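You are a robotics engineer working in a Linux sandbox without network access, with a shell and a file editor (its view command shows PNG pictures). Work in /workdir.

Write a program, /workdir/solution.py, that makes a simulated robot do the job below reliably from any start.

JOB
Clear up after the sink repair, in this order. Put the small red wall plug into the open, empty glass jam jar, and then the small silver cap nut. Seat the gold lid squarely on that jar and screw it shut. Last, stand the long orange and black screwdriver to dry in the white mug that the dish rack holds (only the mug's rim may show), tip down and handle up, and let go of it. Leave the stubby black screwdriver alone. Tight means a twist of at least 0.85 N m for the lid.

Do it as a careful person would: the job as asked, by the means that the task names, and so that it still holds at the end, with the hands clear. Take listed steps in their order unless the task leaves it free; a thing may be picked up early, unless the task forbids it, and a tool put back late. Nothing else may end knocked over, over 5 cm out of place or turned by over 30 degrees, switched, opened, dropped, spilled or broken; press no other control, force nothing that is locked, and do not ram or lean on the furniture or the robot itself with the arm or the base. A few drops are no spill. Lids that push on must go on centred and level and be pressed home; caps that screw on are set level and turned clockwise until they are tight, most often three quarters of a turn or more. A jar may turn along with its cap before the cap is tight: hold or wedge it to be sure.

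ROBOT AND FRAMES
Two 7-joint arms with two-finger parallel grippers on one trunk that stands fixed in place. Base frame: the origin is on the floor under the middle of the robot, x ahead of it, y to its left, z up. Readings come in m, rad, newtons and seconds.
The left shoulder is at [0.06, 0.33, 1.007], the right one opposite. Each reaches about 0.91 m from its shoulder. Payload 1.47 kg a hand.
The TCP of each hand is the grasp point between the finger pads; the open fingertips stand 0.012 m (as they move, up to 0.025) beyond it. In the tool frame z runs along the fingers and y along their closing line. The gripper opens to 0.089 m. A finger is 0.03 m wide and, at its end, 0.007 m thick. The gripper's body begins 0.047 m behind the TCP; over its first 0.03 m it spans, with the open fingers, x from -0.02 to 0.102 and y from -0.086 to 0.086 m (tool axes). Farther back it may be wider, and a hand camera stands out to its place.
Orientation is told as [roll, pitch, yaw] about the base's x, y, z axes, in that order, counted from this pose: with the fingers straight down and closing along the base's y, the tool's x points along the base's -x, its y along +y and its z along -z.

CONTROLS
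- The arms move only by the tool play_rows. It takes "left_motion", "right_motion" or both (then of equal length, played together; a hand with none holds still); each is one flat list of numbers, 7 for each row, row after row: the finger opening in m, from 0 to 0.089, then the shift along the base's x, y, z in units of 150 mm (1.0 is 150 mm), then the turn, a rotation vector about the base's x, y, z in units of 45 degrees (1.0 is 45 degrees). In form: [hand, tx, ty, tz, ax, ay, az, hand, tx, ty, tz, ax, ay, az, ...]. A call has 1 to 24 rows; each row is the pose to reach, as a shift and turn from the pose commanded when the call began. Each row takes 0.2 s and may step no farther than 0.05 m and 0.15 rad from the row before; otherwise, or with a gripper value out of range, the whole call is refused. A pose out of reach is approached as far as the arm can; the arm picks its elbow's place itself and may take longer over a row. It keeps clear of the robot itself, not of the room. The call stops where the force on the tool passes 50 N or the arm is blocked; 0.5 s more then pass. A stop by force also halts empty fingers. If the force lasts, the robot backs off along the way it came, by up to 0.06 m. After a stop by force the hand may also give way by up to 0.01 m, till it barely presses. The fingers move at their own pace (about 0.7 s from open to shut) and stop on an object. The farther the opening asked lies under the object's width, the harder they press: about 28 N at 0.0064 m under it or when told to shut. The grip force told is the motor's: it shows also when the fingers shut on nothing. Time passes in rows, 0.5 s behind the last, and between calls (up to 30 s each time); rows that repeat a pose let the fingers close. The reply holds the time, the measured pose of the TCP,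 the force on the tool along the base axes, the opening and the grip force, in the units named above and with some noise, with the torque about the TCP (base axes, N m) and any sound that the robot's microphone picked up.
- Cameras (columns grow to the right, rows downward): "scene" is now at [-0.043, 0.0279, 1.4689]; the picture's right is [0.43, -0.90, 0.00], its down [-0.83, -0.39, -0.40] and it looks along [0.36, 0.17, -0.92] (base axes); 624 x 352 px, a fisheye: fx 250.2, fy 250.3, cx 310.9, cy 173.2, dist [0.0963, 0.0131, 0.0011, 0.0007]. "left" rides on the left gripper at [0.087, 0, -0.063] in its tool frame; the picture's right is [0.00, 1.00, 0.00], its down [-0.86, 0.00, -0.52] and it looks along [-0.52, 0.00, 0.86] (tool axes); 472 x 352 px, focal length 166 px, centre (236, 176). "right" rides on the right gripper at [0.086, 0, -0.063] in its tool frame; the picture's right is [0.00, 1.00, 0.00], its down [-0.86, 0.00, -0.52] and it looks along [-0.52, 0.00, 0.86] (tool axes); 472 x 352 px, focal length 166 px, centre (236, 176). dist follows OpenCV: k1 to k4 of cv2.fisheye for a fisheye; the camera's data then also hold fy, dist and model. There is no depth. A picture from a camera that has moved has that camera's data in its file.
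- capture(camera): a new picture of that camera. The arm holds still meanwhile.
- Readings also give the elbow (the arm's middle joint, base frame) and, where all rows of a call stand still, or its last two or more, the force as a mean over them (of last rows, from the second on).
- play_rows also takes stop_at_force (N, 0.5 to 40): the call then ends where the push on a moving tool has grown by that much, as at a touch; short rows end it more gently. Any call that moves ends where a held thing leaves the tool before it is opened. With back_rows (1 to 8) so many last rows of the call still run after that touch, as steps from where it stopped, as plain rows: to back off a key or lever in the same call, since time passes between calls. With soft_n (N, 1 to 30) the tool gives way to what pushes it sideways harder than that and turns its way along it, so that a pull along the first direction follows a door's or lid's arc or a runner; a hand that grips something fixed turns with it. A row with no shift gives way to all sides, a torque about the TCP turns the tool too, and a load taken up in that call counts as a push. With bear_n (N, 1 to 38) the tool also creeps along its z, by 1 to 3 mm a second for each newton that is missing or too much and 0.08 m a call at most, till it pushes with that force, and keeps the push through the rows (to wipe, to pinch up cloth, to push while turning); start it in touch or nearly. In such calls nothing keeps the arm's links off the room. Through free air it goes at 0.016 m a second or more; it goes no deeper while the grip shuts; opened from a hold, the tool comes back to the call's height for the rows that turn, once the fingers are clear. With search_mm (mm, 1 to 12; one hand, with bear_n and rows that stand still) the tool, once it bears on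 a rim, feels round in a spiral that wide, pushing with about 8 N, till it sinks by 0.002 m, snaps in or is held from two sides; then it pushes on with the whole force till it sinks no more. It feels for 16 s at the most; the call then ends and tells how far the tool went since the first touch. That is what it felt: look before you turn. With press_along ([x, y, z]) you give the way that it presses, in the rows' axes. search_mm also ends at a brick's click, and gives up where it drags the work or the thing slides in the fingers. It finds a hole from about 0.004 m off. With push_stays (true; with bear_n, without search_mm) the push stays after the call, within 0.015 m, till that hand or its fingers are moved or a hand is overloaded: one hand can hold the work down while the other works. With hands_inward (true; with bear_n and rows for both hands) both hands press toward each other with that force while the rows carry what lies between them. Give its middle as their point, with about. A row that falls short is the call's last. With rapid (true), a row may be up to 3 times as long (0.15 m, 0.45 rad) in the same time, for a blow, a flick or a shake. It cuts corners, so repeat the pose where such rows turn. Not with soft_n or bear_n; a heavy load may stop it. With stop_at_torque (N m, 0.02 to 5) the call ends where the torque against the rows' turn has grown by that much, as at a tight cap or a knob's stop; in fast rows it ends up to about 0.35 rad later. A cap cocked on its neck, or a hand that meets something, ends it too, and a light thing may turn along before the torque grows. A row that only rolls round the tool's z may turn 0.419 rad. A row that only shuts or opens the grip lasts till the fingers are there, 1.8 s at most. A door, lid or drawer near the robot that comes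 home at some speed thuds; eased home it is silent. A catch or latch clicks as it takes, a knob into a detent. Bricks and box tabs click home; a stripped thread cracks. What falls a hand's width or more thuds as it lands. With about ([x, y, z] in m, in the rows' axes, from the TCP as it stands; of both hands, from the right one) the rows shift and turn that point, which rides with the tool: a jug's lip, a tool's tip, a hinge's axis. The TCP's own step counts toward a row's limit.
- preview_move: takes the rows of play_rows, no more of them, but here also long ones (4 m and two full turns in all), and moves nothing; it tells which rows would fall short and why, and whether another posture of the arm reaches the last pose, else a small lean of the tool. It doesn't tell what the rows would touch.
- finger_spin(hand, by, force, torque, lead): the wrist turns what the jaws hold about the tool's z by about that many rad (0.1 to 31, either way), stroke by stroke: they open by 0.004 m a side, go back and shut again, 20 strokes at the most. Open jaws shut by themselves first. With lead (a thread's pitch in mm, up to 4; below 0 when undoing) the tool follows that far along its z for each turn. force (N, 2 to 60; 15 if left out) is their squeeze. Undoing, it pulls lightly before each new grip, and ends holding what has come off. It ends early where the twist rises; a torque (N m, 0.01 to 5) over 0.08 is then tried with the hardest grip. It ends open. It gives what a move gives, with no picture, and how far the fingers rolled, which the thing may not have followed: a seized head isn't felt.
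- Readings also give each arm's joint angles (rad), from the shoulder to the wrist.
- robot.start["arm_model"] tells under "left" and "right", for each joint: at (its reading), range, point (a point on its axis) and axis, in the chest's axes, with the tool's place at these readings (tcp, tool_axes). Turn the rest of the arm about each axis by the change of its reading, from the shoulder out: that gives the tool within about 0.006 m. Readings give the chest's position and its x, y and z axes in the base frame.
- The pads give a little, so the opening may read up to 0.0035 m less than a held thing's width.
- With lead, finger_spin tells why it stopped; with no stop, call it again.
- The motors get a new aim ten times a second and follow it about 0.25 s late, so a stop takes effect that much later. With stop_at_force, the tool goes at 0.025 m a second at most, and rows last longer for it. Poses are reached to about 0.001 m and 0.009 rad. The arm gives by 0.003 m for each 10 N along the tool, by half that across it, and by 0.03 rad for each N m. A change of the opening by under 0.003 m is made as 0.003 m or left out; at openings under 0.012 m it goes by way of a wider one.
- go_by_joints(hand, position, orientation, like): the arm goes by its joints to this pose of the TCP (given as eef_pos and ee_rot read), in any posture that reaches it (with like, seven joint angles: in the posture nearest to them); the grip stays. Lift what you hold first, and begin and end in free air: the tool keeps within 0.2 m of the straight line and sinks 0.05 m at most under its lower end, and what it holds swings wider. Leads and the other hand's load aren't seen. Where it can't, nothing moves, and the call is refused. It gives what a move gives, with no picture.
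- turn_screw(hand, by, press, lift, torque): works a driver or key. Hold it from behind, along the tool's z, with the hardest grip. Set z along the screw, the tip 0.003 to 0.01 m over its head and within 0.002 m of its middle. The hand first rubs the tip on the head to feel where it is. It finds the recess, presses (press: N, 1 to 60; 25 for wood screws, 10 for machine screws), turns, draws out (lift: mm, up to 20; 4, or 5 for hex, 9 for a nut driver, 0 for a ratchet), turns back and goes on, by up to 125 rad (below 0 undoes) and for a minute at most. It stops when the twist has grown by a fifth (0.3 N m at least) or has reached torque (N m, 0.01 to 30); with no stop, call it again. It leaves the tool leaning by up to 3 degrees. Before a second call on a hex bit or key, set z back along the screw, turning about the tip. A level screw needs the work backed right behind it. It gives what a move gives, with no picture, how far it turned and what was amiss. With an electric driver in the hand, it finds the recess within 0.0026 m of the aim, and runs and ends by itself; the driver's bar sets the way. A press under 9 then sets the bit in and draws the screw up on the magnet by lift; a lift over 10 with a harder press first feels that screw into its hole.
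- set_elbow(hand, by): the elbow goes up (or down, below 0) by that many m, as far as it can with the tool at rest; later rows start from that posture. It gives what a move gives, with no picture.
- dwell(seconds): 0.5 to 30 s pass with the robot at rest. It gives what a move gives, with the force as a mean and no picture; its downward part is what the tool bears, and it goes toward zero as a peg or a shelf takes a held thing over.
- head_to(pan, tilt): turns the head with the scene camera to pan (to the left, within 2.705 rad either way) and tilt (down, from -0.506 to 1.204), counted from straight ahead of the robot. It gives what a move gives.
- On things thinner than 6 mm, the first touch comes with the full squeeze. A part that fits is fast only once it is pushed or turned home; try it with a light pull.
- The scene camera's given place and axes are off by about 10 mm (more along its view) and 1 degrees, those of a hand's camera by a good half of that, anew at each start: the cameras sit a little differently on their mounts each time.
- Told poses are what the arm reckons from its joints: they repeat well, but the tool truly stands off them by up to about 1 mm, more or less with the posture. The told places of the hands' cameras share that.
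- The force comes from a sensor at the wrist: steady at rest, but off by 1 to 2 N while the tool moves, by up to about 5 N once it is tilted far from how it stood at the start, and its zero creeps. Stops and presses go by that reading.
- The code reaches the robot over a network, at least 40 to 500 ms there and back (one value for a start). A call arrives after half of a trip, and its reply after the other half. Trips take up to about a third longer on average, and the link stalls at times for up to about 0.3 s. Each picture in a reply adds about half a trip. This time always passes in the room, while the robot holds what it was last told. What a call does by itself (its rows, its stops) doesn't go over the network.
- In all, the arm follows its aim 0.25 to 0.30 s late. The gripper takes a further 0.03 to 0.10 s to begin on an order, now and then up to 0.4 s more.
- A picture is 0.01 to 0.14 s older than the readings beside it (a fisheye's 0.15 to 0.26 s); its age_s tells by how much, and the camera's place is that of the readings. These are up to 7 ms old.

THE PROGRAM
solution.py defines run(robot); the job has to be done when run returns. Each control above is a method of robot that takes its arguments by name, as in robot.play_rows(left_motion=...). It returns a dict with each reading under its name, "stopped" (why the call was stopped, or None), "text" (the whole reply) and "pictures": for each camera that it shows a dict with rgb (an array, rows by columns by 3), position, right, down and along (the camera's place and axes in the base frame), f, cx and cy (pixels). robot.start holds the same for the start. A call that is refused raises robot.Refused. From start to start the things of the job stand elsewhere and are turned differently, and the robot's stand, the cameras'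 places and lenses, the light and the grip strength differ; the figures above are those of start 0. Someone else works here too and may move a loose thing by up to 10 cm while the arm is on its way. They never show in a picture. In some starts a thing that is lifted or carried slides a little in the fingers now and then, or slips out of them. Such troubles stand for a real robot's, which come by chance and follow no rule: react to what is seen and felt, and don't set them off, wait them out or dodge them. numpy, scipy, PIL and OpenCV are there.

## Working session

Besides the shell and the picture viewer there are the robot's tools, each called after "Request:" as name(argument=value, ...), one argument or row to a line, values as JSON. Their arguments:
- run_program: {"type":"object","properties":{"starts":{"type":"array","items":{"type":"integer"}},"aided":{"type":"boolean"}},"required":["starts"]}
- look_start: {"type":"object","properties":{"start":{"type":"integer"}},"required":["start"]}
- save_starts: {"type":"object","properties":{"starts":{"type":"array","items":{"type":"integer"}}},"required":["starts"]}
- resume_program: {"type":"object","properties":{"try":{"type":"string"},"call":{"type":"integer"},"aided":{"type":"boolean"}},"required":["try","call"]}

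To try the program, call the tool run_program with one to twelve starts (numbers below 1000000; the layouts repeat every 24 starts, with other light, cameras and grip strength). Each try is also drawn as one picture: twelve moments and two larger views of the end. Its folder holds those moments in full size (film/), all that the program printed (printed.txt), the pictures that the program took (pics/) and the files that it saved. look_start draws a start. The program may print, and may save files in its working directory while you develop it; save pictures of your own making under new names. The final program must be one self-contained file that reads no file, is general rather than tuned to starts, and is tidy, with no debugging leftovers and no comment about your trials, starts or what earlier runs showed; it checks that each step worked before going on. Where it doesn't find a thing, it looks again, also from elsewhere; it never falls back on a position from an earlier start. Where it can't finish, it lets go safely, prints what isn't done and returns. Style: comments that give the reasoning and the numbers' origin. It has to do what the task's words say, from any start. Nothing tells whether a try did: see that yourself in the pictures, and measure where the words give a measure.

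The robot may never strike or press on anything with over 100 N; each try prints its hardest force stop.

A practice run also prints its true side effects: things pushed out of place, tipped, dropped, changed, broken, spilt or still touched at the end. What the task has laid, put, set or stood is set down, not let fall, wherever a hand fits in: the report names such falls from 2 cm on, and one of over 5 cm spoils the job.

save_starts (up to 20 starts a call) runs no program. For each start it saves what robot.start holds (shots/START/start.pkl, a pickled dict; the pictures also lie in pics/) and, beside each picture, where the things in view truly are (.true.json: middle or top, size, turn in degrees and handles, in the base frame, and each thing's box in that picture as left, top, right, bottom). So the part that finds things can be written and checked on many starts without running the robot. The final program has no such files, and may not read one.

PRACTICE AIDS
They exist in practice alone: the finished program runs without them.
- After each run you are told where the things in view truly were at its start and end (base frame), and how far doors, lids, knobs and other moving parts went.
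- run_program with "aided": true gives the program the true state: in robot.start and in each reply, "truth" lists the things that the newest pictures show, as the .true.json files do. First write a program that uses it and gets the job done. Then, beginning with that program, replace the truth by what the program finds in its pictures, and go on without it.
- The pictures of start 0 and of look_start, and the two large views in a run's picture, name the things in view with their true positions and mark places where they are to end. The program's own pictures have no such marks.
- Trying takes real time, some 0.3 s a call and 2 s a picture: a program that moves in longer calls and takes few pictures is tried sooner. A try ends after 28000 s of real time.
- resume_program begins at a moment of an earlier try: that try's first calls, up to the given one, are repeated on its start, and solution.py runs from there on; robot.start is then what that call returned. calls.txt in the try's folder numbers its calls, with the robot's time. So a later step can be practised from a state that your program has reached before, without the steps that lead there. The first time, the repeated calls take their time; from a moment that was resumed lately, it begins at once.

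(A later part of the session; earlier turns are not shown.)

Request:
run_program(
  starts=[136,137,138,139,140,141,142,143,144,145,146,147],
)

```text
start 136: the program ran to its end; ended at 333 s after 175 calls; force stops 0; side effects: none; picture: runs/041_start136/film.png
truly, at the start (base frame, m): wall plug middle [0.53, 0.078, 0.935], turned -70.0 degrees; empty jam jar middle [0.481, -0.171, 0.979], turned -28.0 degrees; cap nut middle [0.587, -0.122, 0.938], turned -124.0 degrees; cross screwdriver middle [0.52, 0.14, 0.945], turned 0.0 degrees; stubby screwdriver middle [0.49, -0.31, 0.946], turned 0.0 degrees; lid middle [0.52, -0.04, 0.937], turned 0.0 degrees
truly, at the end (base frame, m): wall plug middle [0.47, -0.178, 0.938], turned 152.0 degrees; empty jam jar middle [0.48, -0.17, 0.979], turned -29.0 degrees; cap nut middle [0.473, -0.147, 0.942], turned 127.0 degrees; cross screwdriver middle [0.76, 0.13, 1.06], turned 26.0 degrees; stubby screwdriver middle [0.49, -0.31, 0.946], turned 0.0 degrees; lid middle [0.48, -0.17, 1.024], turned -134.0 degrees
truly, parts that move: glass wall cupboard flap turns from 0 (shut) to 85 (open) degrees: 0 at the start, 0 to 0 on the way, 0 at the end; sink tap spout turns from 0 (shut) to 60 (open) degrees: 0 at the start, 0 to 0 on the way, 0 at the end; sink tap lever turns from 0 (shut) to 40 (open) degrees: 0 at the start, 0 to 0 on the way, 0 at the end
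The lid was tightened with 1.01 N m.
All steps are done.

start 137: the program ran to its end; ended at 512 s after 289 calls; force stops 0; side effects: none; picture: runs/041_start137/film.png
truly, at the start (base frame, m): wall plug middle [0.451, 0.005, 0.935], turned 22.0 degrees; empty jam jar middle [0.446, -0.178, 0.979], turned 119.0 degrees; cap nut middle [0.515, -0.101, 0.938], turned -19.0 degrees; cross screwdriver middle [0.52, 0.14, 0.945], turned 0.0 degrees; lid middle [0.52, -0.04, 0.937], turned 0.0 degrees
truly, at the end (base frame, m): empty jam jar middle [0.446, -0.178, 0.979], turned 119.0 degrees; cap nut middle [0.467, -0.186, 0.942], turned -128.0 degrees; cross screwdriver middle [0.755, 0.131, 1.063], turned 23.0 degrees; stubby screwdriver middle [0.49, -0.31, 0.946], turned 0.0 degrees; lid middle [0.446, -0.178, 1.024], turned -164.0 degrees
truly, parts that move: glass wall cupboard flap turns from 0 (shut) to 85 (open) degrees: 0 at the start, 0 to 0 on the way, 0 at the end; sink tap spout turns from 0 (shut) to 60 (open) degrees: 0 at the start, 0 to 0 on the way, 0 at the end; sink tap lever turns from 0 (shut) to 40 (open) degrees: 0 at the start, 0 to 0 on the way, 0 at the end
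Trying to seat the lid: the lid did not go down over the jar's neck.
Trying to seat the lid: the lid sat high and loose on the jar.
Trying to seat the lid: the lid slipped out of the fingers.
The lid was tightened with 1.21 N m.
All steps are done.

start 138: the program ran to its end; ended at 320 s after 178 calls; force stops 0; side effects: none; picture: runs/041_start138/film.png
truly, at the start (base frame, m): wall plug middle [0.382, 0.096, 0.935], turned -147.0 degrees; empty jam jar middle [0.446, -0.214, 0.979], turned -174.0 degrees; cap nut middle [0.541, -0.126, 0.938], turned -145.0 degrees; cross screwdriver middle [0.369, -0.102, 0.945], turned 89.0 degrees; stubby screwdriver middle [0.44, -0.36, 0.946], turned 0.0 degrees; lid middle [0.47, -0.09, 0.937], turned 0.0 degrees
truly, at the end (base frame, m): wall plug middle [0.466, -0.208, 0.938], turned -171.0 degrees; empty jam jar middle [0.446, -0.214, 0.979], turned -174.0 degrees; cap nut middle [0.43, -0.213, 0.942], turned -100.0 degrees; cross screwdriver middle [0.707, 0.082, 1.062], turned 19.0 degrees; stubby screwdriver middle [0.44, -0.36, 0.946], turned 0.0 degrees; lid middle [0.446, -0.214, 1.024], turned -134.0 degrees; grey bowl middle [0.685, -0.553, 0.962], turned 0.0 degrees; dip bowl middle [0.655, -0.355, 0.96], turned 0.0 degrees
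truly, parts that move: sink tap spout turns from 0 (shut) to 60 (open) degrees: 0 at the start, 0 to 0 on the way, 0 at the end; sink tap lever turns from 0 (shut) to 40 (open) degrees: 0 at the start, 0 to 0 on the way, 0 at the end
The lid was tightened with 1.01 N m.
All steps are done.

start 139: the program ran to its end; ended at 451 s after 242 calls; force stops 0; side effects: none; picture: runs/041_start139/film.png
truly, at the start (base frame, m): wall plug middle [0.393, -0.094, 0.935], turned -55.0 degrees; empty jam jar middle [0.465, -0.129, 0.979], turned -87.0 degrees; cap nut middle [0.565, -0.087, 0.938], turned 7.0 degrees; cross screwdriver middle [0.413, 0.132, 0.945], turned -75.0 degrees; lid middle [0.47, -0.04, 0.937], turned 0.0 degrees; stubby screwdriver middle [0.44, -0.31, 0.946], turned 0.0 degrees; dip bowl middle [0.655, -0.305, 0.96], turned 0.0 degrees; mug middle [0.737, 0.164, 1.005], turned 100.0 degrees
truly, at the end (base frame, m): empty jam jar middle [0.465, -0.13, 0.979], turned -87.0 degrees; cross screwdriver middle [0.704, 0.13, 1.061], turned 30.0 degrees; stubby screwdriver middle [0.44, -0.31, 0.946], turned 0.0 degrees; grey bowl middle [0.685, -0.503, 0.962], turned 0.0 degrees; lid middle [0.465, -0.13, 1.024], turned -104.0 degrees
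truly, parts that move: glass wall cupboard flap turns from 0 (shut) to 85 (open) degrees: 0 at the start, 0 to 0 on the way, 0 at the end; sink tap spout turns from 0 (shut) to 60 (open) degrees: 0 at the start, 0 to 0 on the way, 0 at the end; sink tap lever turns from 0 (shut) to 40 (open) degrees: 0 at the start, 0 to 0 on the way, 0 at the end
Trying to put the wall plug into the jar: the plug or the fingers met the jar's rim.
Trying to put the wall plug into the jar: the plug or the fingers met the jar's rim.
The lid was tightened with 1.01 N m.
Trying to stand the screwdriver in the mug: the driver slipped out of the fingers.
All steps are done.

start 140: the program ran to its end; ended at 370 s after 176 calls; force stops 0; side effects: none; picture: runs/041_start140/film.png
truly, at the start (base frame, m): wall plug middle [0.422, 0.134, 0.935], turned -76.0 degrees; empty jam jar middle [0.449, -0.171, 0.979], turned -32.0 degrees; cap nut middle [0.556, -0.07, 0.938], turned -77.0 degrees; cross screwdriver middle [0.489, 0.203, 0.945], turned -166.0 degrees; lid middle [0.52, 0.01, 0.937], turned 0.0 degrees; stubby screwdriver middle [0.49, -0.26, 0.946], turned 0.0 degrees
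truly, at the end (base frame, m): wall plug middle [0.444, -0.191, 0.938], turned 160.0 degrees; empty jam jar middle [0.449, -0.171, 0.979], turned -32.0 degrees; cross screwdriver middle [0.759, 0.182, 1.057], turned 9.0 degrees; stubby screwdriver middle [0.49, -0.26, 0.946], turned 0.0 degrees; lid middle [0.449, -0.171, 1.024], turned -135.0 degrees
truly, parts that move: glass wall cupboard flap turns from 0 (shut) to 85 (open) degrees: 0 at the start, 0 to 0 on the way, 0 at the end; sink tap spout turns from 0 (shut) to 60 (open) degrees: 0 at the start, 0 to 0 on the way, 0 at the end; sink tap lever turns from 0 (shut) to 40 (open) degrees: 0 at the start, 0 to 0 on the way, 0 at the end
The lid was tightened with 1.00 N m.
All steps are done.

start 141: the program ran to its end; ended at 344 s after 183 calls; force stops 0; side effects: none; picture: runs/041_start141/film.png
truly, at the start (base frame, m): wall plug middle [0.528, 0.03, 0.935], turned -106.0 degrees; empty jam jar middle [0.512, -0.174, 0.979], turned 15.0 degrees; cross screwdriver middle [0.52, 0.14, 0.945], turned 0.0 degrees; stubby screwdriver middle [0.49, -0.31, 0.946], turned 0.0 degrees; lid middle [0.52, -0.04, 0.937], turned 0.0 degrees
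truly, at the end (base frame, m): wall plug middle [0.497, -0.156, 0.938], turned 143.0 degrees; empty jam jar middle [0.512, -0.171, 0.979], turned 8.0 degrees; cap nut middle [0.516, -0.174, 0.942], turned -75.0 degrees; cross screwdriver middle [0.756, 0.131, 1.063], turned 28.0 degrees; stubby screwdriver middle [0.49, -0.31, 0.946], turned 0.0 degrees; lid middle [0.512, -0.171, 1.024], turned -110.0 degrees
truly, parts that move: glass wall cupboard flap turns from 0 (shut) to 85 (open) degrees: 0 at the start, 0 to 0 on the way, 0 at the end; sink tap spout turns from 0 (shut) to 60 (open) degrees: 0 at the start, 0 to 0 on the way, 0 at the end; sink tap lever turns from 0 (shut) to 40 (open) degrees: 0 at the start, 0 to 0 on the way, 0 at the end
The lid was tightened with 1.00 N m.
All steps are done.

start 142: the program ran to its end; ended at 385 s after 191 calls; force stops 0; side effects: none; picture: runs/041_start142/film.png
truly, at the start (base frame, m): wall plug middle [0.583, -0.034, 0.935], turned 139.0 degrees; empty jam jar middle [0.487, -0.143, 0.979], turned 130.0 degrees; cap nut middle [0.427, -0.001, 0.938], turned 151.0 degrees; cross screwdriver middle [0.578, 0.148, 0.945], turned 103.0 degrees; lid middle [0.52, -0.04, 0.937], turned 0.0 degrees; stubby screwdriver middle [0.49, -0.31, 0.946], turned 0.0 degrees
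truly, at the end (base frame, m): empty jam jar middle [0.486, -0.144, 0.979], turned 128.0 degrees; cross screwdriver middle [0.754, 0.131, 1.061], turned 36.0 degrees; stubby screwdriver middle [0.49, -0.31, 0.946], turned 0.0 degrees; lid middle [0.486, -0.144, 1.024], turned -108.0 degrees
truly, parts that move: glass wall cupboard flap turns from 0 (shut) to 85 (open) degrees: 0 at the start, 0 to 0 on the way, 0 at the end; sink tap spout turns from 0 (shut) to 60 (open) degrees: 0 at the start, 0 to 0 on the way, 0 at the end; sink tap lever turns from 0 (shut) to 40 (open) degrees: 0 at the start, 0 to 0 on the way, 0 at the end
The lid was tightened with 1.00 N m.
Trying to stand the screwdriver in the mug: the driver slipped out of the fingers.
All steps are done.

start 143: the program ran to its end; ended at 353 s after 175 calls; force stops 0; side effects: none; picture: runs/041_start143/film.png
truly, at the start (base frame, m): wall plug middle [0.446, 0.041, 0.935], turned 152.0 degrees; empty jam jar middle [0.482, -0.138, 0.979], turned -116.0 degrees; cap nut middle [0.609, -0.146, 0.938], turned 103.0 degrees; cross screwdriver middle [0.594, 0.126, 0.945], turned 121.0 degrees; stubby screwdriver middle [0.49, -0.31, 0.946], turned 0.0 degrees; lid middle [0.52, -0.04, 0.937], turned 0.0 degrees
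truly, at the end (base frame, m): wall plug middle [0.501, -0.14, 0.938], turned 4.0 degrees; empty jam jar middle [0.483, -0.138, 0.979], turned -116.0 degrees; cap nut middle [0.482, -0.137, 0.942], turned 141.0 degrees; cross screwdriver middle [0.757, 0.131, 1.063], turned 23.0 degrees; stubby screwdriver middle [0.49, -0.31, 0.946], turned 0.0 degrees; lid middle [0.483, -0.138, 1.024], turned -103.0 degrees
truly, parts that move: glass wall cupboard flap turns from 0 (shut) to 85 (open) degrees: 0 at the start, 0 to 0 on the way, 0 at the end; sink tap spout turns from 0 (shut) to 60 (open) degrees: 0 at the start, 0 to 0 on the way, 0 at the end; sink tap lever turns from 0 (shut) to 40 (open) degrees: 0 at the start, 0 to 0 on the way, 0 at the end
The lid was tightened with 1.00 N m.
All steps are done.

start 144: the program ran to its end; ended at 436 s after 228 calls; force stops 0; side effects: none; picture: runs/041_start144/film.png
truly, at the start (base frame, m): wall plug middle [0.426, 0.092, 0.935], turned -113.0 degrees; empty jam jar middle [0.394, -0.103, 0.979], turned -117.0 degrees; cap nut middle [0.554, -0.064, 0.938], turned -40.0 degrees; cross screwdriver middle [0.47, 0.19, 0.945], turned 0.0 degrees; stubby screwdriver middle [0.44, -0.26, 0.946], turned 0.0 degrees; lid middle [0.47, 0.01, 0.937], turned 0.0 degrees; dip bowl middle [0.655, -0.255, 0.96], turned 0.0 degrees
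truly, at the end (base frame, m): wall plug middle [0.38, -0.113, 0.938], turned -67.0 degrees; empty jam jar middle [0.394, -0.104, 0.979], turned -116.0 degrees; cap nut middle [0.397, -0.102, 0.942], turned -70.0 degrees; cross screwdriver middle [0.709, 0.174, 1.064], turned -1.0 degrees; stubby screwdriver middle [0.44, -0.26, 0.946], turned 0.0 degrees; grey bowl middle [0.685, -0.453, 0.962], turned 0.0 degrees
truly, parts that move: glass wall cupboard flap turns from 0 (shut) to 85 (open) degrees: 0 at the start, 0 to 0 on the way, 0 at the end; sink tap spout turns from 0 (shut) to 60 (open) degrees: 0 at the start, 0 to 0 on the way, 0 at the end; sink tap lever turns from 0 (shut) to 40 (open) degrees: 0 at the start, 0 to 0 on the way, 0 at the end
The lid was tightened with 0.96 N m.
Trying to stand the screwdriver in the mug: the driver slipped out of the fingers.
Trying to stand the screwdriver in the mug: the driver slipped out of the fingers.
All steps are done.

start 145: the program ran to its end; ended at 352 s after 182 calls; force stops 0; side effects: none; picture: runs/041_start145/film.png
truly, at the start (base frame, m): wall plug middle [0.449, -0.007, 0.935], turned 109.0 degrees; empty jam jar middle [0.45, -0.238, 0.979], turned 3.0 degrees; cap nut middle [0.651, -0.094, 0.938], turned -164.0 degrees; cross screwdriver middle [0.535, 0.109, 0.945], turned -96.0 degrees; stubby screwdriver middle [0.49, -0.31, 0.946], turned 0.0 degrees; lid middle [0.52, -0.04, 0.937], turned 0.0 degrees
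truly, at the end (base frame, m): wall plug middle [0.461, -0.248, 0.938], turned 108.0 degrees; empty jam jar middle [0.449, -0.237, 0.979], turned 3.0 degrees; cap nut middle [0.453, -0.237, 0.942], turned 165.0 degrees; cross screwdriver middle [0.756, 0.13, 1.063], turned 24.0 degrees; lid middle [0.449, -0.237, 1.024], turned -75.0 degrees; stubby screwdriver middle [0.49, -0.31, 0.946], turned 0.0 degrees
truly, parts that move: glass wall cupboard flap turns from 0 (shut) to 85 (open) degrees: 0 at the start, 0 to 0 on the way, 0 at the end; sink tap spout turns from 0 (shut) to 60 (open) degrees: 0 at the start, 0 to 0 on the way, 0 at the end; sink tap lever turns from 0 (shut) to 40 (open) degrees: 0 at the start, 0 to 0 on the way, 0 at the end
The lid was tightened with 1.00 N m.
All steps are done.

start 146: the program ran to its end; ended at 510 s after 231 calls; force stops 0; side effects: none; picture: runs/041_start146/film.png
truly, at the start (base frame, m): empty jam jar middle [0.534, -0.262, 0.979], turned 20.0 degrees; cap nut middle [0.488, -0.007, 0.938], turned 162.0 degrees; cross screwdriver middle [0.658, -0.017, 0.945], turned -94.0 degrees; lid middle [0.57, -0.09, 0.937], turned 0.0 degrees; stubby screwdriver middle [0.54, -0.36, 0.946], turned 0.0 degrees
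truly, at the end (base frame, m): wall plug middle [0.518, -0.277, 0.938], turned 53.0 degrees; empty jam jar middle [0.533, -0.26, 0.979], turned 8.0 degrees; cap nut middle [0.532, -0.259, 0.942], turned 139.0 degrees; cross screwdriver middle [0.803, 0.08, 1.062], turned 31.0 degrees; stubby screwdriver middle [0.54, -0.36, 0.946], turned 0.0 degrees; lid middle [0.533, -0.26, 1.024], turned -149.0 degrees
truly, parts that move: sink tap spout turns from 0 (shut) to 60 (open) degrees: 0 at the start, 0 to 0 on the way, 0 at the end; sink tap lever turns from 0 (shut) to 40 (open) degrees: 0 at the start, 0 to 0 on the way, 0 at the end; glass wall cupboard flap turns from 0 (shut) to 85 (open) degrees: 0 at the start, 0 to 0 on the way, 0 at the end
Trying to put the cap nut into the jar: the fingers closed to 0 mm, which is not the nut.
The lid was tightened with 1.00 N m.
Trying to stand the screwdriver in the mug: the driver slipped out of the fingers.
All steps are done.

start 147: the program ran to its end; ended at 366 s after 175 calls; force stops 0; side effects: none; picture: runs/041_start147/film.png
truly, at the start (base frame, m): wall plug middle [0.49, -0.01, 0.935], turned -113.0 degrees; empty jam jar middle [0.507, -0.226, 0.979], turned -136.0 degrees; cross screwdriver middle [0.518, 0.112, 0.945], turned 122.0 degrees; stubby screwdriver middle [0.54, -0.31, 0.946], turned 0.0 degrees; lid middle [0.57, -0.04, 0.937], turned 0.0 degrees
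truly, at the end (base frame, m): empty jam jar middle [0.506, -0.225, 0.979], turned -143.0 degrees; cross screwdriver middle [0.805, 0.13, 1.063], turned 25.0 degrees; lid middle [0.506, -0.225, 1.024], turned -151.0 degrees; stubby screwdriver middle [0.54, -0.31, 0.946], turned 0.0 degrees
truly, parts that move: sink tap spout turns from 0 (shut) to 60 (open) degrees: 0 at the start, 0 to 0 on the way, 0 at the end; sink tap lever turns from 0 (shut) to 40 (open) degrees: 0 at the start, 0 to 0 on the way, 0 at the end; glass wall cupboard flap turns from 0 (shut) to 85 (open) degrees: 0 at the start, 0 to 0 on the way, 0 at the end
The lid was tightened with 1.01 N m.
All steps are done.
```

```bash
cd /workdir && cat dev/ovl.py && cat dev/crop.py && for s in 137 139; do echo == $s; ls runs/041_start$s/pics | grep png | tr '\n' ' '; echo; done; head -c 1500 runs/041_start139/calls.txt
```

```text
"""overlay boxes on run pictures: ovl.py run mugx mugy n1,n2"""
import sys,json,glob; sys.path.insert(0,'/workdir/dev')
import numpy as np, cv2, itertools
def cam(run,n):
    f=glob.glob(f'/workdir/runs/{run}/pics/{n:03d}_*.png')[0]; c=json.load(open(f[:-4]+'.json'))
    return cv2.imread(f),np.array(c['position']),np.array([c['right'],c['down'],c['along']]).T,c['f'],np.array([c['cx'],c['cy']])-0.5
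def proj(C,p):
    l=(np.asarray(p)-C[1])@C[2]; return C[4]+C[3]*l[...,:2]/np.maximum(l[...,2:],1e-3)
def draw(C,boxes,z=3,pts=()):
    im=cv2.resize(C[0],None,fx=z,fy=z,interpolation=cv2.INTER_CUBIC)
    for b,col in boxes:
        cs=np.array(list(itertools.product(b[0:2],b[2:4],b[4:6])))
        for i,j in itertools.combinations(range(8),2):
            if bin(i^j).count('1')==1:
                line=np.linspace(cs[i],cs[j],40); ok=((line-C[1])@C[2])[:,2]>0.01
                if ok.sum()>1: cv2.polylines(im,[np.int32((proj(C,line[ok])+0.5)*z)],False,col,1,cv2.LINE_AA)
    for p in pts: cv2.circle(im,tuple(np.int32((proj(C,p)+0.5)*z)),6,(0,0,255),1)
    return im
if __name__=='__main__':
    run=sys.argv[1]; x,y=map(float,sys.argv[2:4]); 
    box=eval(sys.argv[5]) if len(sys.argv)>5 else [(-0.107,-0.05,-0.215,0.02,0,0.156)]
    ims=[draw(cam(run,int(n)),[(np.add(b,(x,x,y,y,.93,.93)),c) for b,c in zip(box,[(0,255,255),(255,255,0),(0,255,0),(255,0,255)])],2) for n in sys.argv[4].split(',')]
    while len(ims)%2: ims.append(ims[0]*0)
    cv2.imwrite('/tmp/o.png',np.vstack([np.hstack(ims[i:i+2]) for i in range(0,len(ims),2)]))
import json,sys,glob,numpy as np,cv2
def crops(run,pt,lo,hi,size=0.07,n=8):
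    out=[]
    for f in sorted(glob.glob(f'{run}/pics/*.png')):
        k=int(f.split('/')[-1][:3])
        if 'scene' in f or not lo<=k<=hi: continue
        c=json.load(open(f[:-4]+'.json')); d=np.array(pt)-c['position']; z=d@c['along']
        if z<0.03: continue
        u=c['cx']+c['f']*(d@c['right'])/z; v=c['cy']+c['f']*(d@c['down'])/z
        if not(0<u<472 and 0<v<352): continue
        r=int(max(c['f']*size/z,20)); im=cv2.getRectSubPix(cv2.imread(f),(2*r,2*r),(float(u),float(v)))
        im=cv2.resize(im,(300,300),interpolation=cv2.INTER_CUBIC); cv2.putText(im,run[-3:]+' '+f.split('/')[-1][:-4],(4,14),0,0.5,(0,255,255),1); out.append(im)
    return out[-n:]
def sheet(rows,name):
    w=max(map(len,rows)); cv2.imwrite(name,np.vstack([np.hstack(r+[np.zeros((300,300,3),np.uint8)]*(w-len(r))) for r in rows]))
if __name__=='__main__':
    sheet([crops('runs/030_start100',(.566,-.175,.99),170,300,n=5),
       crops('runs/030_start103',(.563,-.195,.96),100,300,n=5),
       crops('runs/030_start104',(.539,-.28,.96),100,300,n=5)],'/tmp/jars.png')
    m={100:(.835,.15),101:(.785,.15),102:(.735,.10),103:(.835,.15),104:(.835,.10),105:(.785,.15),106:(.785,.15),107:(.785,.15),108:(.735,.15),109:(.785,.15),110:(.785,.15),111:(.835,.15)}
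    ims=[crops(f'runs/030_start{s}',(*p,1.07),150,400,0.1,1)[0] for s,p in m.items()]
    sheet([ims[:4],ims[4:8],ims[8:]],'/tmp/mugs.png')
== 137
000_left.png 000_right.png 000_scene.png 003_left.png 006_left.png 008_left.png 011_left.png 013_left.png 017_left.png 021_left.png 023_left.png 027_right.png 029_right.png 032_right.png 034_right.png 036_right.png 039_right.png 043_right.png 053_right.png 057_right.png 064_right.png 069_right.png 080_right.png 083_right.png 090_right.png 095_right.png 106_right.png 157_right.png 168_right.png 191_right.png 202_right.png 206_right.png 215_right.png 239_right.png 249_right.png 259_right.png 303_left.png 307_left.png 328_left.png 
== 139
000_left.png 000_right.png 000_scene.png 003_left.png 006_left.png 008_left.png 011_left.png 013_left.png 017_left.png 021_left.png 023_left.png 027_right.png 029_right.png 031_right.png 034_right.png 036_right.png 038_right.png 046_left.png 067_right.png 077_right.png 083_right.png 098_right.png 107_right.png 111_right.png 119_right.png 125_right.png 134_right.png 137_right.png 144_right.png 148_right.png 158_right.png 173_right.png 184_right.png 195_right.png 235_left.png 239_left.png 250_left.png 252_left.png 255_left.png 277_left.png 
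1 3.0 s go_by_joints
2 4.7 s go_by_joints
3 4.8 s capture
4 6.5 s go_by_joints
5 6.6 s capture
6 9.1 s go_by_joints
7 9.2 s capture
8 11.8 s go_by_joints
9 11.9 s capture
10 13.6 s go_by_joints
11 13.7 s capture
12 15.6 s go_by_joints
13 17.3 s go_by_joints
14 17.4 s capture
15 20.5 s go_by_joints
16 22.4 s go_by_joints
17 22.6 s capture
18 24.2 s go_by_joints
19 24.3 s capture
20 26.9 s go_by_joints
21 29.0 s go_by_joints
22 29.1 s capture
23 30.8 s go_by_joints
24 30.9 s capture
25 33.3 s go_by_joints
26 33.4 s capture
27 36.0 s go_by_joints
28 36.1 s capture
29 37.8 s go_by_joints
30 37.9 s capture
31 40.4 s go_by_joints
32 40.4 s capture
33 71.9 s play_rows
34 74.4 s go_by_joints
35 75.8 s play_rows
36 77.2 s play_rows
37 81.5 s go_by_joints
38 81.6 s capture
39 82.9 s play_rows
40 86.7 s play_rows
41 88.6 s play_rows
42 89.4 s play_rows
43 90.4 s play_rows
44 92.2 s play_rows
45 95.2 s go_by_joints
46 98.2 s play_rows
47 102.3 s play_rows
48 103.3 s play_rows
49 104.7 s play_rows
50 106.5 s play_rows
51 109.6 s go_by_joints
52 113.3 s go_by_joints
53 114.5 s go_by_joints
54 114.6 s capture
55 116.4 s play_rows
56 120.2 s play_rows
57 122.4 s play_rows
58 123.2 s play_rows
59 124.2 s play_rows
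60 126.1 s play_rows
61 127.9 s go_by_joints
62 128.0 s capture
63 130.4 s play_rows
64 133.0 s play_rows
65 134.6 s play_rows
66 136.1 s go_by_joints
67 136.2 s capture
68 138.7 s play_rows
69 141.3 s play_rows
70 142.9 s play_rows
71 147.5 s go_by_joints
72 149.7 s play_rows
73 15
```

```bash
cd /workdir && cat dev/src/p5_job.py
```

```text
# ---------------------------------------------------------------- taking and laying

def ways(yaws, pitches, rolls=(0,), asides=(0,), best_pitch=0.0):
    """All mixes as (cost, yaw, pitch, roll, aside), with the yaw counted from the thing's.

    Leaning, and gripping `aside` from the middle along the fingers' width, keep the hand clear
    of what stands close by. A roll lifts one finger, so it costs more than a pitch.
    """
    return [(2 * abs(pitch - best_pitch) + 3 * abs(roll) + 60 * (abs(aside) - abs(asides[0])),
             yaw, pitch, roll, aside)
            for yaw, pitch, roll, aside in itertools.product(yaws, pitches, rolls, asides)]


# The opening to come with, the usual width, the widths that show a sound grip (the pads
# give up to 3.5 mm), how far over the counter the fingertips close, and the ways.
Grasp = namedtuple("Grasp", "opening closed narrowest widest gap ways")
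ALONG, ACROSS = (0, np.pi), (np.pi / 2, -np.pi / 2)
GRASPS = {
    "plug": Grasp(0.020, 0.009, 0.005, 0.012, 0.0012,
                  ways(ALONG, either_way(0.15, 3), either_way(0.1, 2))),
    "nut": Grasp(0.036, 0.018, 0.012, 0.022, 0.0012, ways(ALL_ROUND[::3], either_way(0.15, 2))),
    "lid": Grasp(0.086, 0.065, 0.061, 0.068, 0.0015, ways(ALL_ROUND[::3], either_way(0.2, 2))),
    # The camera is at the handle's end, which puts it on top once the driver is upright.
    "driver": Grasp(0.058, 0.034, 0.026, 0.038, 0.002,
                    ways([0], (0.17, 0.05, 0.3), either_way(0.2, 2), best_pitch=0.17)),
}

# Grasps that are only good for moving a thing out of a tight place.
MAKESHIFTS = {
    "plug": [GRASPS["plug"]._replace(opening=0.016, ways=ways(
                 ALONG, either_way(0.1, 7), either_way(0.1, 3), either_way(0.012, 2))),
             Grasp(0.050, 0.040, 0.034, 0.043, 0.0012,      # end to end
                   ways(ACROSS, either_way(0.1, 7), [0], either_way(0.005, 2)))],
    "nut": [GRASPS["nut"]._replace(opening=0.028, ways=ways(
        ALL_ROUND, either_way(0.125, 6), [0], either_way(0.004, 3)))],
    "lid": [],
    "driver": [GRASPS["driver"]._replace(ways=ways(ALONG, either_way(0.2, 3), either_way(0.2, 2))),
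               Grasp(0.018, 0.006, 0.002, 0.009, 0.002,     # by the shaft
                     ways([0], either_way(0.2, 3), either_way(0.2, 3), (0.08, 0.105, 0.13)))],
}
STANDOFF = 0.085        # from here the camera shows the thing large and clear of the fingers


def lowest(axes, opening):
    """How far under the TCP the lowest corner of the fingertips (30 by 7 mm) is."""
    half = opening / 2 + 0.007
    return abs(axes[2, 0]) * 0.015 + abs(axes[2, 1]) * half - axes[2, 2] * finger_reach(opening)


def approach(room, hand, name, options, opening=None, least=0.005):
    """Go to where a move toward a thing begins; `options` makes the moves from its sight.

    The thing may have been moved, so a plan is only returned once a new picture from its
    first pose bears it out. None if this hand has no room or reach.
    """
    how = dict(opening=opening, least=least, ignore=[name], touching=True)
    blind = []      # poses from which it did not show; a glare hides it only from one side
    for _ in range(6):
        sight = room.where(name)
        room.park(hand.other)
        # The way may begin or end in a tight place, so the fingers narrow first and widen last.
        if opening and hand.asked > opening:
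            hand.grip(opening)
        plan = hand.plan([(cost + 2 * any(poses[0].is_near(old, 0.1, 0.9) for old in blind), poses)
                          for cost, poses in options(sight)], **how)
        if plan is None:
            return None
        hand.follow(plan)
        if opening and hand.asked < opening:
            hand.grip(opening)
        if not room.notice(hand.look(), name):
            room.doubt(name)
            blind.append(hand.pose)
            continue
        plan = hand.plan([option for option in options(room.things[name])
                          if hand.pose.is_near(option[1][0], 0.02, 0.14)], stay=True, **how)
        if plan:
            return plan
    raise Trouble(f"the {name} was never where it had been seen")


def take(room, hand, name, grasp):
    """Pick a thing off the counter. False if no way of the grasp suits this hand."""
    def options(sight):
        for cost, yaw, pitch, roll, aside in grasp.ways:
            axes = downward(sight.yaw + yaw, pitch, roll)
            z = room.top + max(grasp.gap + lowest(axes, grasp.closed),
                               0.0003 + lowest(axes, grasp.opening))
            # The line of the fingers runs through the thing's middle.
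            pose = Pose(sight.p + axes[:, 2] * (z - sight.p[2]) / axes[2, 2], axes)
            pose = pose.moved(aside * heading(sight.yaw + yaw))
            # A lean lifts the pads' edge, which must still come down to the thing's middle.
            bite = finger_reach(grasp.closed) - pose.to_local(sight.p)[2]
            above = pose.backed(STANDOFF)
            # What has just failed is not tried again; the ways lie at least 0.1 rad apart.
            if (bite > -0.001 and looks_down_on(above.to_base(CAMERA), sight.p)
                    and not any(pose.is_near(old, 0.01, 0.09) for old in room.tried)):
                yield cost + 300 * max(0.002 - bite, 0), [above, pose]

    # The close look is good to 3 mm. A makeshift is allowed to brush what stands beside it.
    plan = approach(room, hand, name, options, grasp.opening,
                    0.003 if grasp is GRASPS[name] else 0.001)
    if plan is None:
        return False
    above, goal = plan.poses
    room.tried.append(goal)
    hand.move(above)
    hand.way_out = [above]
    # The counter's touch gives the height more finely than the pictures do. A finger that
    # lands on a thing instead touches at least 8 mm early, less the give before the stop.
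    slack = goal.p[2] - room.top - lowest(goal.R, grasp.opening)
    touch = goal.moved(-slack * UP)
    late = hand.feel(touch)
    if late is None:    # the lower finger is past the counter's edge, so the known height must do
        hand.move(touch)
    elif late < -0.0055:
        raise Trouble(f"the fingers did not come down to the counter round the {name}")
    top = hand.pose.p[2] - lowest(goal.R, grasp.opening)
    if goal.R[2, 2] < -0.98:    # the fingertips' model is exact only for an upright hand
        room.top = top
    hand.move(Pose([*goal.p[:2], hand.pose.p[2] + slack], goal.R))
    width = hand.grip(0)
    if not grasp.narrowest < width < grasp.widest:
        hand.grip(grasp.opening)
        room.doubt(name)
        raise Trouble(f"the fingers closed to {width * 1000:.0f} mm, which is not the {name}")
    sight = room.things[name]
    # The fingers centre it along their closing line.
    middle = hand.pose.to_local([*sight.p[:2], top + STENCILS[name].height]) * [1, 0, 1]
    hand.load = Load(name, Pose(middle, hand.pose.R.T @ turn(UP, sight.yaw)), width, grasp)
    room.account_for(name)
    room.tried.clear()
    hand.withdraw()
    return True


def let_go(hand, by):
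    """Open a little first, so that the thing settles between the fingers."""
    width, hand.load = hand.load.width, None
    hand.grip(width + 0.005)
    if by > 0.005:
        hand.grip(width + by)


def lay_down(room, hand):
    """Lay the held thing on a free part of the counter that both hands reach well."""
    name, (x, y, _) = hand.load.name, room.mug
    grasp, options = hand.load.grasp, []
    # While the jar's place is unknown, the load comes down by touch from over its height.
    ignore, height = ([], 0.06) if "jar" in room.things else (["jar"], 0.06 + JAR_HEIGHT)
    for dx, dy, yaw in itertools.product((-0.32, -0.27, -0.22), np.arange(-0.4, 0.07, 0.04),
                                         ALL_ROUND[::3]):
        thing = Pose([x + dx, y + dy, room.top + STENCILS[name].height], turn(UP, yaw))
        outline = np.concatenate([thing.to_base(strip(a, b, 0)) for a, b, _, _ in SHAPES[name]])
        free = min(room.gaps(outline, ignore).min(), outline[:, 0].min() - x - FRONT_EDGE,
                   y + SINK_EDGE - outline[:, 1].max()) - SHAPES[name][0][2]
        # The driver is for the left hand, which takes it best with the tip away.
        cost = (3 * abs(thing.p[1] - 0.1) + 0.5 * (1 - np.cos(yaw)) if name == "driver"
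                else 3 * abs(thing.p[1]))
        if free > 0.015:
            pose = hand.carrying(thing)
            cost += 20 * max(0.06 - free, 0)
            options.append((cost, [pose.moved(height * UP), pose], thing))
    room.park(hand.other)
    plan = hand.plan(options, grasp.opening, 0.005, ignore, touching=True)
    hand.follow(plan)
    hand.way_out = [plan.poses[0]]
    # A thing that has slid in the fingers touches down early, but not by the jar's height.
    late = hand.feel(plan.poses[1], before=0.02, beyond=0.012)
    if late is None or late < -0.06:
        raise Trouble(f"the {name} did not touch down on the counter")
    let_go(hand, grasp.opening - grasp.closed)
    thing = plan.option[2]
    room.things[name] = Sight(thing.p, bearing(thing.R[:, 0]), 1.0)
    room.loose.add(name)
    room.doubted[name] = []
    hand.way_out = [hand.pose.backed(STANDOFF)]
    hand.withdraw()


def get(room, name, hands):
    """Get a thing into its proper grasp, in the first of these hands that can; returns the hand.

    A thing that lies too tightly, too far off or the wrong way round is first laid down afresh.
    """
    for _ in range(2):
        for hand in room.hands:
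            if hand.load and hand in hands and hand.load.grasp is GRASPS[name]:
                return hand
            if hand.load:
                lay_down(room, hand)
        for hand in hands:
            if take(room, hand, name, GRASPS[name]):
                return hand
        if not any(take(room, hand, name, grasp)
                   for grasp in MAKESHIFTS[name] for hand in room.hands):
            room.doubt(name)    # what no hand can get at may only look like the thing
            room.tried.clear()
            break
    raise Trouble(f"there is no room to take the {name}")


def fetch(room, name, options):
    """Bring a thing over the jar. Returns the hand, and its plan from among the options.

    If no one hand reaches both places, the thing is handed on by way of the counter.
    """
    for _ in range(3):
        places = [room.where(each).p for each in ("jar", name) if each in room.loose]
        hand = get(room, name, sorted(
            room.hands, key=lambda hand: max(apart(hand.shoulder, place) for place in places)))
        plan = approach(room, hand, "jar", partial(options, hand))
        if plan:
            return hand, plan
        lay_down(room, hand)
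    raise Trouble(f"neither hand can bring the {name} to the jar")


# ---------------------------------------------------------------- into the jar

def in_jar(room, name):
    """Whether the thing shows on the jar's floor, all of which is seen through the mouth."""
    for height in (0.24, 0.21, 0.27):
        looked = room.look_down(room.where("jar").p, height)
        if looked and not room.notice(looked[1], "jar"):
            room.doubt("jar")
        elif looked and IN_JAR[name].near(looked[1], room.top, room.things["jar"].p, 0.028):
            room.account_for(name)
            return True
    return False


def jar_round_fingers(room, hand):
    """Whether the near third of the jar's collar shows in front of the fingers."""
    view, jar = hand.look(np.inf), STENCILS["jar"]
    facing = bearing(view.pose.p - room.things["jar"].p) - np.pi / 3
    arc = Stencil(jar.height, [facing], jar.least, jar.cues[0])
    return arc.near(view, room.top, room.things["jar"].p, 0.008) is not None


def put_in_jar(room, name):
    def options(hand, jar):
        # The fingers thicken toward the hand. They touch the 54 mm mouth with the TCP 80 mm
        # over the counter at an opening of 12 mm, and 86 mm over it at 20 mm. This leaves
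        # room to open by 5 mm, and 4 mm of height for being off centre.
        height = 0.071 + 0.78 * (hand.width + 0.005) + 0.004
        for cost, yaw, pitch, *_ in ways(ALL_ROUND[::3], either_way(0.1, 2)):
            mouth = Pose([*jar.p[:2], room.top + JAR_HEIGHT], downward(yaw, pitch))
            low = mouth.backed(height - JAR_HEIGHT + 0.02 * abs(pitch))
            yield cost, [low.backed(0.1), low.backed(0.06), low]

    if room.fell_near(name, room.where("jar").p) and in_jar(room, name):
        return
    hand, plan = fetch(room, name, options)
    look, above, low = plan.poses
    hand.move(above)
    hand.way_out = [look]
    if hand.line(low, 0.004, stop_at_force=2.5):
        # Within 15 mm of the end the thing is well inside, and only the fingers rub.
        if np.linalg.norm(hand.pose.p - low.p) > 0.015:
            raise Trouble(f"the {name} or the fingers met the jar's rim")
        hand.move(hand.pose.backed(0.004))
    if not jar_round_fingers(room, hand):
        raise Trouble("the jar is not round the fingers")
    load = hand.load
    let_go(hand, 0.005)
    if hand.grip(0) > 0.6 * load.width:
        hand.load = load
        raise Trouble(f"the {name} did not leave the fingers")
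    room.lose(name, low.p)
    hand.withdraw()
    if not in_jar(room, name):
        raise Trouble(f"the {name} does not show in the jar")


# ---------------------------------------------------------------- the lid

LID_TOP = LID_SEAT + LID_HEIGHT
LID_HOVER = 0.028       # over its seat; that clears the rim even if the lid has slid in the pads


def lid_has_caught(hand, no_jar):
    """Lift the lid a little and weigh it, against the force reading without the jar.

    On its seat the lid catches and within 6 mm takes up the 2 N jar, which is then set back.
    """
    seat = hand.pose
    hand.move(seat.moved(0.012 * UP), step=0.004, hold=3)
    caught = hand.reading("force")[2] < no_jar - 1.0
    if caught:
        hand.feel(seat, before=0.02)
    return caught


def lower_lid(hand, seated):
    """Bring the held lid down on its seat, by light touches: a push would tilt it in the pads."""
    hand.move(seated.moved(LID_HOVER * UP))
    hand.move(seated.moved(LID_HOVER * UP), hold=3)
    hand.way_out = [seated.moved(0.06 * UP)]
    no_jar, ahead = hand.reading("force")[2], bearing(seated.R[:, 0])
    # The lid has about 1 mm of play round the neck, and the aim may be off by twice that.
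    rings = [radius * heading(ahead + (k + shift) * np.pi / 3)
             for radius, shift in ((0.0011, 0), (0.002, 0.5)) for k in (0, 3, 1, 4, 2, 5)]
    for off in [0 * X] + rings:
        aim = seated.moved(off)
        hand.move(Pose([*aim.p[:2], hand.pose.p[2]], aim.R))
        # On the rim the lid touches 10 mm early. One that has slid in the fingers may reach
        # its seat as early or as late, so it is weighed before it is taken anywhere else.
        late = hand.feel(aim, before=0.04, beyond=0.012)
        if late is not None and late > -0.003 or lid_has_caught(hand, no_jar):
< truncated lines 312-318 >
...igh_lid(room, hand, top):
    """Grip a lid whose top is higher than it should be. Unless it has caught, lay it down."""
    grasp, depth = GRASPS["lid"], 0.012     # the pads take most of the lid's 15 mm
    hand.grip(grasp.opening)
    hand.way_out = [hand.pose]
    hand.move(Pose(top + (finger_reach(grasp.closed) - depth) * UP, hand.pose.R),
              step=0.01, hold=3, stop_at_force=3)
    no_jar, width = hand.reading("force")[2], hand.grip(0)
    if not grasp.narrowest < width < grasp.widest:
        hand.grip(grasp.opening)
        raise Trouble("the lid sits askew on the jar and could not be taken")
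    middle = hand.pose.to_local(top + (STENCILS["lid"].height - LID_HEIGHT) * UP)
    hand.load = Load("lid", Pose(middle, hand.pose.R.T), width, grasp)
    room.account_for("lid")
    if not lid_has_caught(hand, no_jar):
        hand.withdraw()
        lay_down(room, hand)
        raise Trouble("the lid sat high and loose on the jar")
    let_go(hand, 0.02)
    hand.withdraw()


def lid_is_seated(room):
    """Look for the lid on the jar and feel its height."""
    looked = room.look_down(room.things["jar"].p, 0.24)
    sight = looked and LID_ON_JAR.near(looked[1], room.top, room.things["jar"].p, 0.03)
    if not sight:
        return False
    # Fingertips 40 mm apart touch near the lid's edge, so they find a high side too.
    hand, feeler, top = looked[0], 0.04, np.array([*sight.p[:2], room.top + LID_TOP])
    touches = [Pose(top + finger_reach(feeler) * UP, downward(yaw)) for yaw in ALL_ROUND[::3]]
    hand.grip(feeler)
    plan = hand.plan([(0, [touch.moved(0.04 * UP), touch]) for touch in touches],
                     WIDE_OPEN, 0.005, ["jar"])
    hand.follow(plan)
    above, touch = plan.poses
    hand.way_out = [above]
    late = hand.feel(touch, before=0.02)
    hand.withdraw()
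    if late is None:
        return False
    if late < -0.002:       # twice what the robot's poses may be off by
        try_high_lid(room, hand, top - late * UP)
    room.account_for("lid")
    room.stencils["jar"] = LID_ON_JAR
    room.things["jar"] = sight
    return True


def seat_lid(room):
    def options(hand, jar):
        for yaw in ALL_ROUND[::3]:
            seated = hand.carrying(Pose([*jar.p[:2], room.top + LID_ON_JAR.height], turn(UP, yaw)))
            # Standing back from the jar, the camera sees its collar past the lid.
            look = seated.moved(0.06 * UP - 0.06 * heading(bearing(seated.R[:, 0])))
            yield 0, [look, seated.moved(LID_HOVER * UP), seated]

    if "jar" in room.things and room.fell_near("lid", room.things["jar"].p) and lid_is_seated(room):
        return
    hand, plan = fetch(room, "lid", options)
    lower_lid(hand, plan.poses[-1])
    let_go(hand, 0.02)
    room.lose("lid", hand.pose.p)
    hand.withdraw()
    if not lid_is_seated(room):
        raise Trouble("the lid does not show on the jar")


TIGHT = 0.85    # N m, as the job says
TWIST_ERROR = 0.04      # of the wrist's reading
TWIST_ENOUGH = TIGHT + 0.1      # allows for the thread's own drag (0.05) as well
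TWIST_AIM = TIGHT + 0.15        # about the most that the pads hold without slipping


def hold_jar(room):
    """Grip the jar's body from the side, under the lid; returns the hand."""
    jar = room.things["jar"].p
    for hand in room.hands:
        room.park(hand.other)
        options = []
        for yaw, dip in itertools.product(np.arange(-1.7, 0.4, 0.15), (0.07, 0.12)):
            # At 58 mm the level hand clears the counter and stays under the jar's shoulder.
            hold = Pose([*jar[:2], room.top + 0.058], level(hand.side * yaw, dip)).backed(0.005)
            options.append((2 * dip, [hold.backed(0.07).moved(0.06 * UP), hold.backed(0.07), hold]))
        hand.grip(WIDE_OPEN)
        plan = hand.plan(options, WIDE_OPEN, 0.005, ["jar"])
        if plan:
            high, beside, hold = plan.poses
            hand.follow(plan)
            hand.way_out = [high]
            hand.move(beside, stop_at_force=5)
            hand.way_out = [beside, high]
            hand.move(hold, step=0.01, stop_at_force=3)
            if not 0.07 < hand.grip(0) < 0.079:     # it is 76 mm wide
                raise Trouble("the fingers did not close on the jar")
            return hand
    raise Trouble("neither hand has room to hold the jar")


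def twist_lid(hand, first, last):
    """Turn the lid clockwise in strokes between two poses; returns the greatest twist."""
    sweep, best, stalled = np.linalg.norm(first.step_to(last)[1]), 0.0, 0
    tight = False
    # Three full turns are more than any jam jar's thread has.
    for _ in range(int(6 * np.pi / sweep)):
        hand.move(first, step=0.01, swing=0.3)
        hand.move(first)
        zero, turned, before = hand.reading("moment")[2], 0.0, best
        if not GRASPS["lid"].narrowest < hand.grip(0) < GRASPS["lid"].widest:
            raise Trouble("the fingers did not close on the lid")
        while turned < sweep - 0.01 and not tight:
            # Once the lid bites, the twist grows by up to 0.2 N m in 0.06 rad. The push keeps
            # the lid on its thread; where the grips slip, more of it makes the counter help.
            turned = min(sweep, turned + (0.3 if best < 0.15 else 0.06))
            hand.line(Pose(hand.pose.p, turn(UP, -turned) @ first.R), swing=0.08, hold=2,
                      bear_n=4 + 4 * min(stalled, 2))
            twist = hand.reading("moment")[2] - zero
            # A twist that falls means that a grip slips: no use going on with enough in hand.
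            tight = twist >= TWIST_AIM or best > max(twist, TWIST_ENOUGH)
            best = max(best, twist)
        hand.grip(GRASPS["lid"].opening - 0.004)
        stalled += best > 0.5 and best < before + 0.15
        if tight or stalled > 4:
            break
    return best


def screw_lid(room):
    looked = room.look_down(room.where("jar").p, 0.24)
    if looked and not room.notice(looked[1], "jar"):
        room.doubt("jar")
        room.where("jar")
    try:
        holder = hold_jar(room)
        hand, jar, grasp = holder.other, room.things["jar"].p, GRASPS["lid"]
        # The pads cover the lid down to 1.5 mm over its foot. The camera is best kept on the
        # side away from the holding hand.
        z = room.top + LID_SEAT + 0.0015 + finger_reach(grasp.closed)
        away = bearing(-holder.pose.R[:, 2])
        hand.grip(grasp.opening - 0.004)
        plan = hand.plan([
            (1 - half, [Pose([*jar[:2], z + 0.08], downward(yaw + half))]
             + [Pose([*jar[:2], z], downward(yaw + part * half)) for part in (1, 0.5, 0, -0.5, -1)])
            for yaw in away + np.array([0, 0.3, -0.3, 0.6, -0.6])
            for half in (0.75, 0.6, 0.45, 0.3)], grasp.closed, 0.004, ["jar"])
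        hand.follow(plan)
        # The holding fingers have centred the jar between them.
        sight = LID_ON_JAR.near(hand.look(room.top + LID_TOP), room.top, jar, 0.02)
        if not sight:
            raise Trouble("the lid does not show on the held jar")
        room.things["jar"] = sight
        first, last = (plan.poses[k].moved((sight.p - jar) * [1, 1, 0]) for k in (1, -1))
        hand.move(first.moved(0.03 * UP))
        hand.way_out = [Pose(first.p + 0.08 * UP, plan.poses[3].R)]
        twist = twist_lid(hand, first, last)
    finally:
        # The upper hand leaves first, and the jar is let go before its holder backs away.
        for hand in sorted(room.hands, key=lambda hand: hand.pose.R[2, 2]):
            if hand.way_out:
                hand.grip(WIDE_OPEN)
                hand.withdraw()
                room.park(hand)
    if twist < TIGHT + TWIST_ERROR:
        raise Trouble(f"the lid's twist only came to {twist:.2f} N m")
    print(f"The lid was tightened with {twist:.2f} N m.")


# ---------------------------------------------------------------- the screwdriver

# The handle is the heavy end, so the driver has to lean on something. It is set down
# leaning 13 degrees toward the rack's front rail, which runs 53 mm before the mug's middle,
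# and a little along it, so that it settles between the rail and the mug's rim.
DRIVER_DOWN = unit(np.array([0.21, 0.10, -1.0]))
DRIVER_FOOT = np.array([-0.009, -0.010, MUG_FLOOR - MUG_HEIGHT])    # from the rim's middle
DRIVER_SLIDE = 0.042    # half of the black grip and half of a pad; beyond it is the thinner cap


def look_at_mug(room, back):
    """A picture from over the rack's rail, about `back` before the mug."""
    x, y, _ = room.mug
    view = room.left.look_from([
        (5 * (far - back) + abs(yaw + 0.4),
         [camera_at([x - far, y + 0.03, room.top + 0.33 + 0.3 * far], level(yaw, dip))])
        for far in back + np.array([0, 0.04, 0.08])
        for yaw in (-0.7, -0.4, -0.1) for dip in (0.4, 0.6)])
    if view is None:
        raise Trouble("the left hand has no room to look at the mug")
    return view


def driver_stands(room, view):
    """Whether the handle's end shows on some line that runs in by the mug's mouth to its floor."""
    def disc(z, radius, cell):
        points = grid(-radius, radius + 1e-6, -radius, radius + 1e-6, z, cell).reshape(-1, 3)
        return room.mug + points[np.hypot(*points.T[:2]) <= radius]

    mouth, floor = disc(0, 0.034, 0.002), disc(MUG_FLOOR - MUG_HEIGHT, 0.028, 0.014)
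    down = unit(floor[:, None] - mouth).reshape(-1, 3)
    grips = np.repeat(floor, len(mouth), 0) - DRIVER_TIP * down
    return HANDLE_END.scores(view, grips, down[..., None]).max() > HANDLE_END.least


def upright(hand, tip, down, yaw):
    """The pose that has the held driver's tip there and pointing `down`, fingers toward yaw."""
    def frame(along, ahead):
        side = unit(np.cross(along, ahead))
        return np.c_[along, side, np.cross(along, side)]

    R = frame(down, heading(yaw)) @ frame(hand.load.pose.R[:, 0], UP).T
    return Pose(tip - R @ hand.load.pose.to_base(DRIVER_TIP * X), R)


def driver_options(room, hand):
    """Ways to turn the driver upright low over the open counter and carry it into the mug."""
    # The tip clears the rail and the caddy even if the driver has slid to its grip's end.
    over = np.array([*room.mug[:2], room.top + RAIL_HEIGHT + DRIVER_SLIDE])
    for dx, dy in itertools.product((-0.17, -0.21, -0.25), (-0.13, -0.05, -0.21, 0.02)):
        high = over + [dx, dy, 0]
        if room.gaps(high - np.outer([0.17, 0.11, 0], UP)).min() < 0.05:
            continue
        for yaw in np.arange(-1.1, 0.3, 0.15):
            final = upright(hand, room.mug + DRIVER_FOOT + [0.005, 0, 0.008], DRIVER_DOWN, yaw)
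            yield 3 * apart((dx, dy), (-0.21, -0.13)), [
                upright(hand, high - 0.16 * UP, -UP, yaw), upright(hand, high, -UP, yaw),
                upright(hand, over, -UP, yaw),
                upright(hand, over - 0.11 * UP, unit(DRIVER_DOWN - UP), yaw),
                final, final.backed(0.08).moved(0.01 * UP)]


def stand_driver(room):
    if (room.fell_near("driver", room.mug)
            and any(driver_stands(room, look_at_mug(room, back)) for back in (0.14, 0.2))):
        return
    if "driver" in room.loose:
        # Seen from close by, the mug's place is surer than from the survey's far look.
        sight = STENCILS["mug"].near(look_at_mug(room, 0.04), room.top, room.mug, 0.03)
        room.mug = sight.p if sight else room.mug
    hand = get(room, "driver", [room.left])
    plan = hand.plan(driver_options(room, hand), 0.055, 0.005, touching=True)
    hand.follow(plan)
    _, high, over, inside, final, _ = plan.poses
    hand.move(high, step=0.04)
    # The grip's flutes change the opening by up to 2 mm, the cap at its end by 8.
    if hand.width < hand.load.width - 0.003:
        slid = hand.load.pose.moved(DRIVER_SLIDE * hand.load.pose.R[:, 0])
        hand.load = hand.load._replace(pose=slid, width=hand.width)
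        lay_down(room, hand)
        raise Trouble("the driver slid down in the fingers")
    hand.way_out = [high]
    hand.move(over, step=0.04)
    hand.way_out = [over, high]
    hand.move(inside, step=0.01, stop_at_force=3)
    hand.way_out = [inside, over, high]
    if hand.line(final, 0.005, stop_at_force=3):
        # The tip is under the rim by now; one that has slid down meets the floor early.
        hand.move(Pose([*final.p[:2], hand.pose.p[2] + 0.008], final.R), step=0.005)
    # Lean it on the rail and stand it on the floor by touch, so that nothing falls on release.
    if hand.feel(hand.pose.moved(-0.005 * X), beyond=0.02, force=2) is None:
        raise Trouble("the driver's handle did not come to the rail")
    hand.move(hand.pose.moved(0.001 * X))
    if hand.feel(Pose([*hand.pose.p[:2], final.p[2] - 0.008], final.R), before=0.07) is None:
        raise Trouble("the driver's tip did not reach the mug's floor")
    let_go(hand, 0.02)
    room.lose("driver", room.mug)
    hand.way_out = [hand.pose.backed(0.08).moved(0.01 * UP)]
    hand.withdraw()
    room.call("dwell", seconds=2)   # it may still be settling
    if not driver_stands(room, hand.look()):
        raise Trouble("the driver does not show upright in the mug")


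# ---------------------------------------------------------------- the whole job

STEPS = [("find the things", Room.survey),
         ("put the wall plug into the jar", partial(put_in_jar, name="plug")),
         ("put the cap nut into the jar", partial(put_in_jar, name="nut")),
         ("seat the lid", seat_lid),
         ("screw the lid tight", screw_lid),
         ("stand the screwdriver in the mug", stand_driver)]


def clear_hands(room, empty):
    """Bring both hands into free air and, with `empty`, lay down what they hold."""
    for hand, _ in itertools.product(room.hands, range(3)):
        try:
            hand.withdraw()
            if empty and hand.load:
                lay_down(room, hand)
        except Trouble as trouble:
            print(f"While clearing the {hand.name} hand: {trouble}.")


def persevere(room, what, step):
    """Try a step until it has worked, starting each time from what is then seen."""
    for failures in range(20):      # enough for several slips, each with its search
        room.shake = 0.2 * np.clip(failures - 1, 0, 5)      # at most one clear drawback's worth
        try:
            step(room)
            return True
        except Trouble as trouble:
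            print(f"Trying to {what}: {trouble}.")
            # The first new try keeps the grip; the one after it takes the thing afresh.
            clear_hands(room, empty=failures % 2 == 1)
    return False


def run(robot):
    room = Room(robot)
    left_to_do = list(STEPS)
    # The steps have an order, so none is begun while the one before it is undone.
    while left_to_do and persevere(room, *left_to_do[0]):
        left_to_do.pop(0)
    clear_hands(room, empty=True)
    persevere(room, "take the hands away", lambda room: [room.park(hand) for hand in room.hands])
    print("Not done: " + "; ".join(what for what, _ in left_to_do) + "." if left_to_do
          else "All steps are done.")
```

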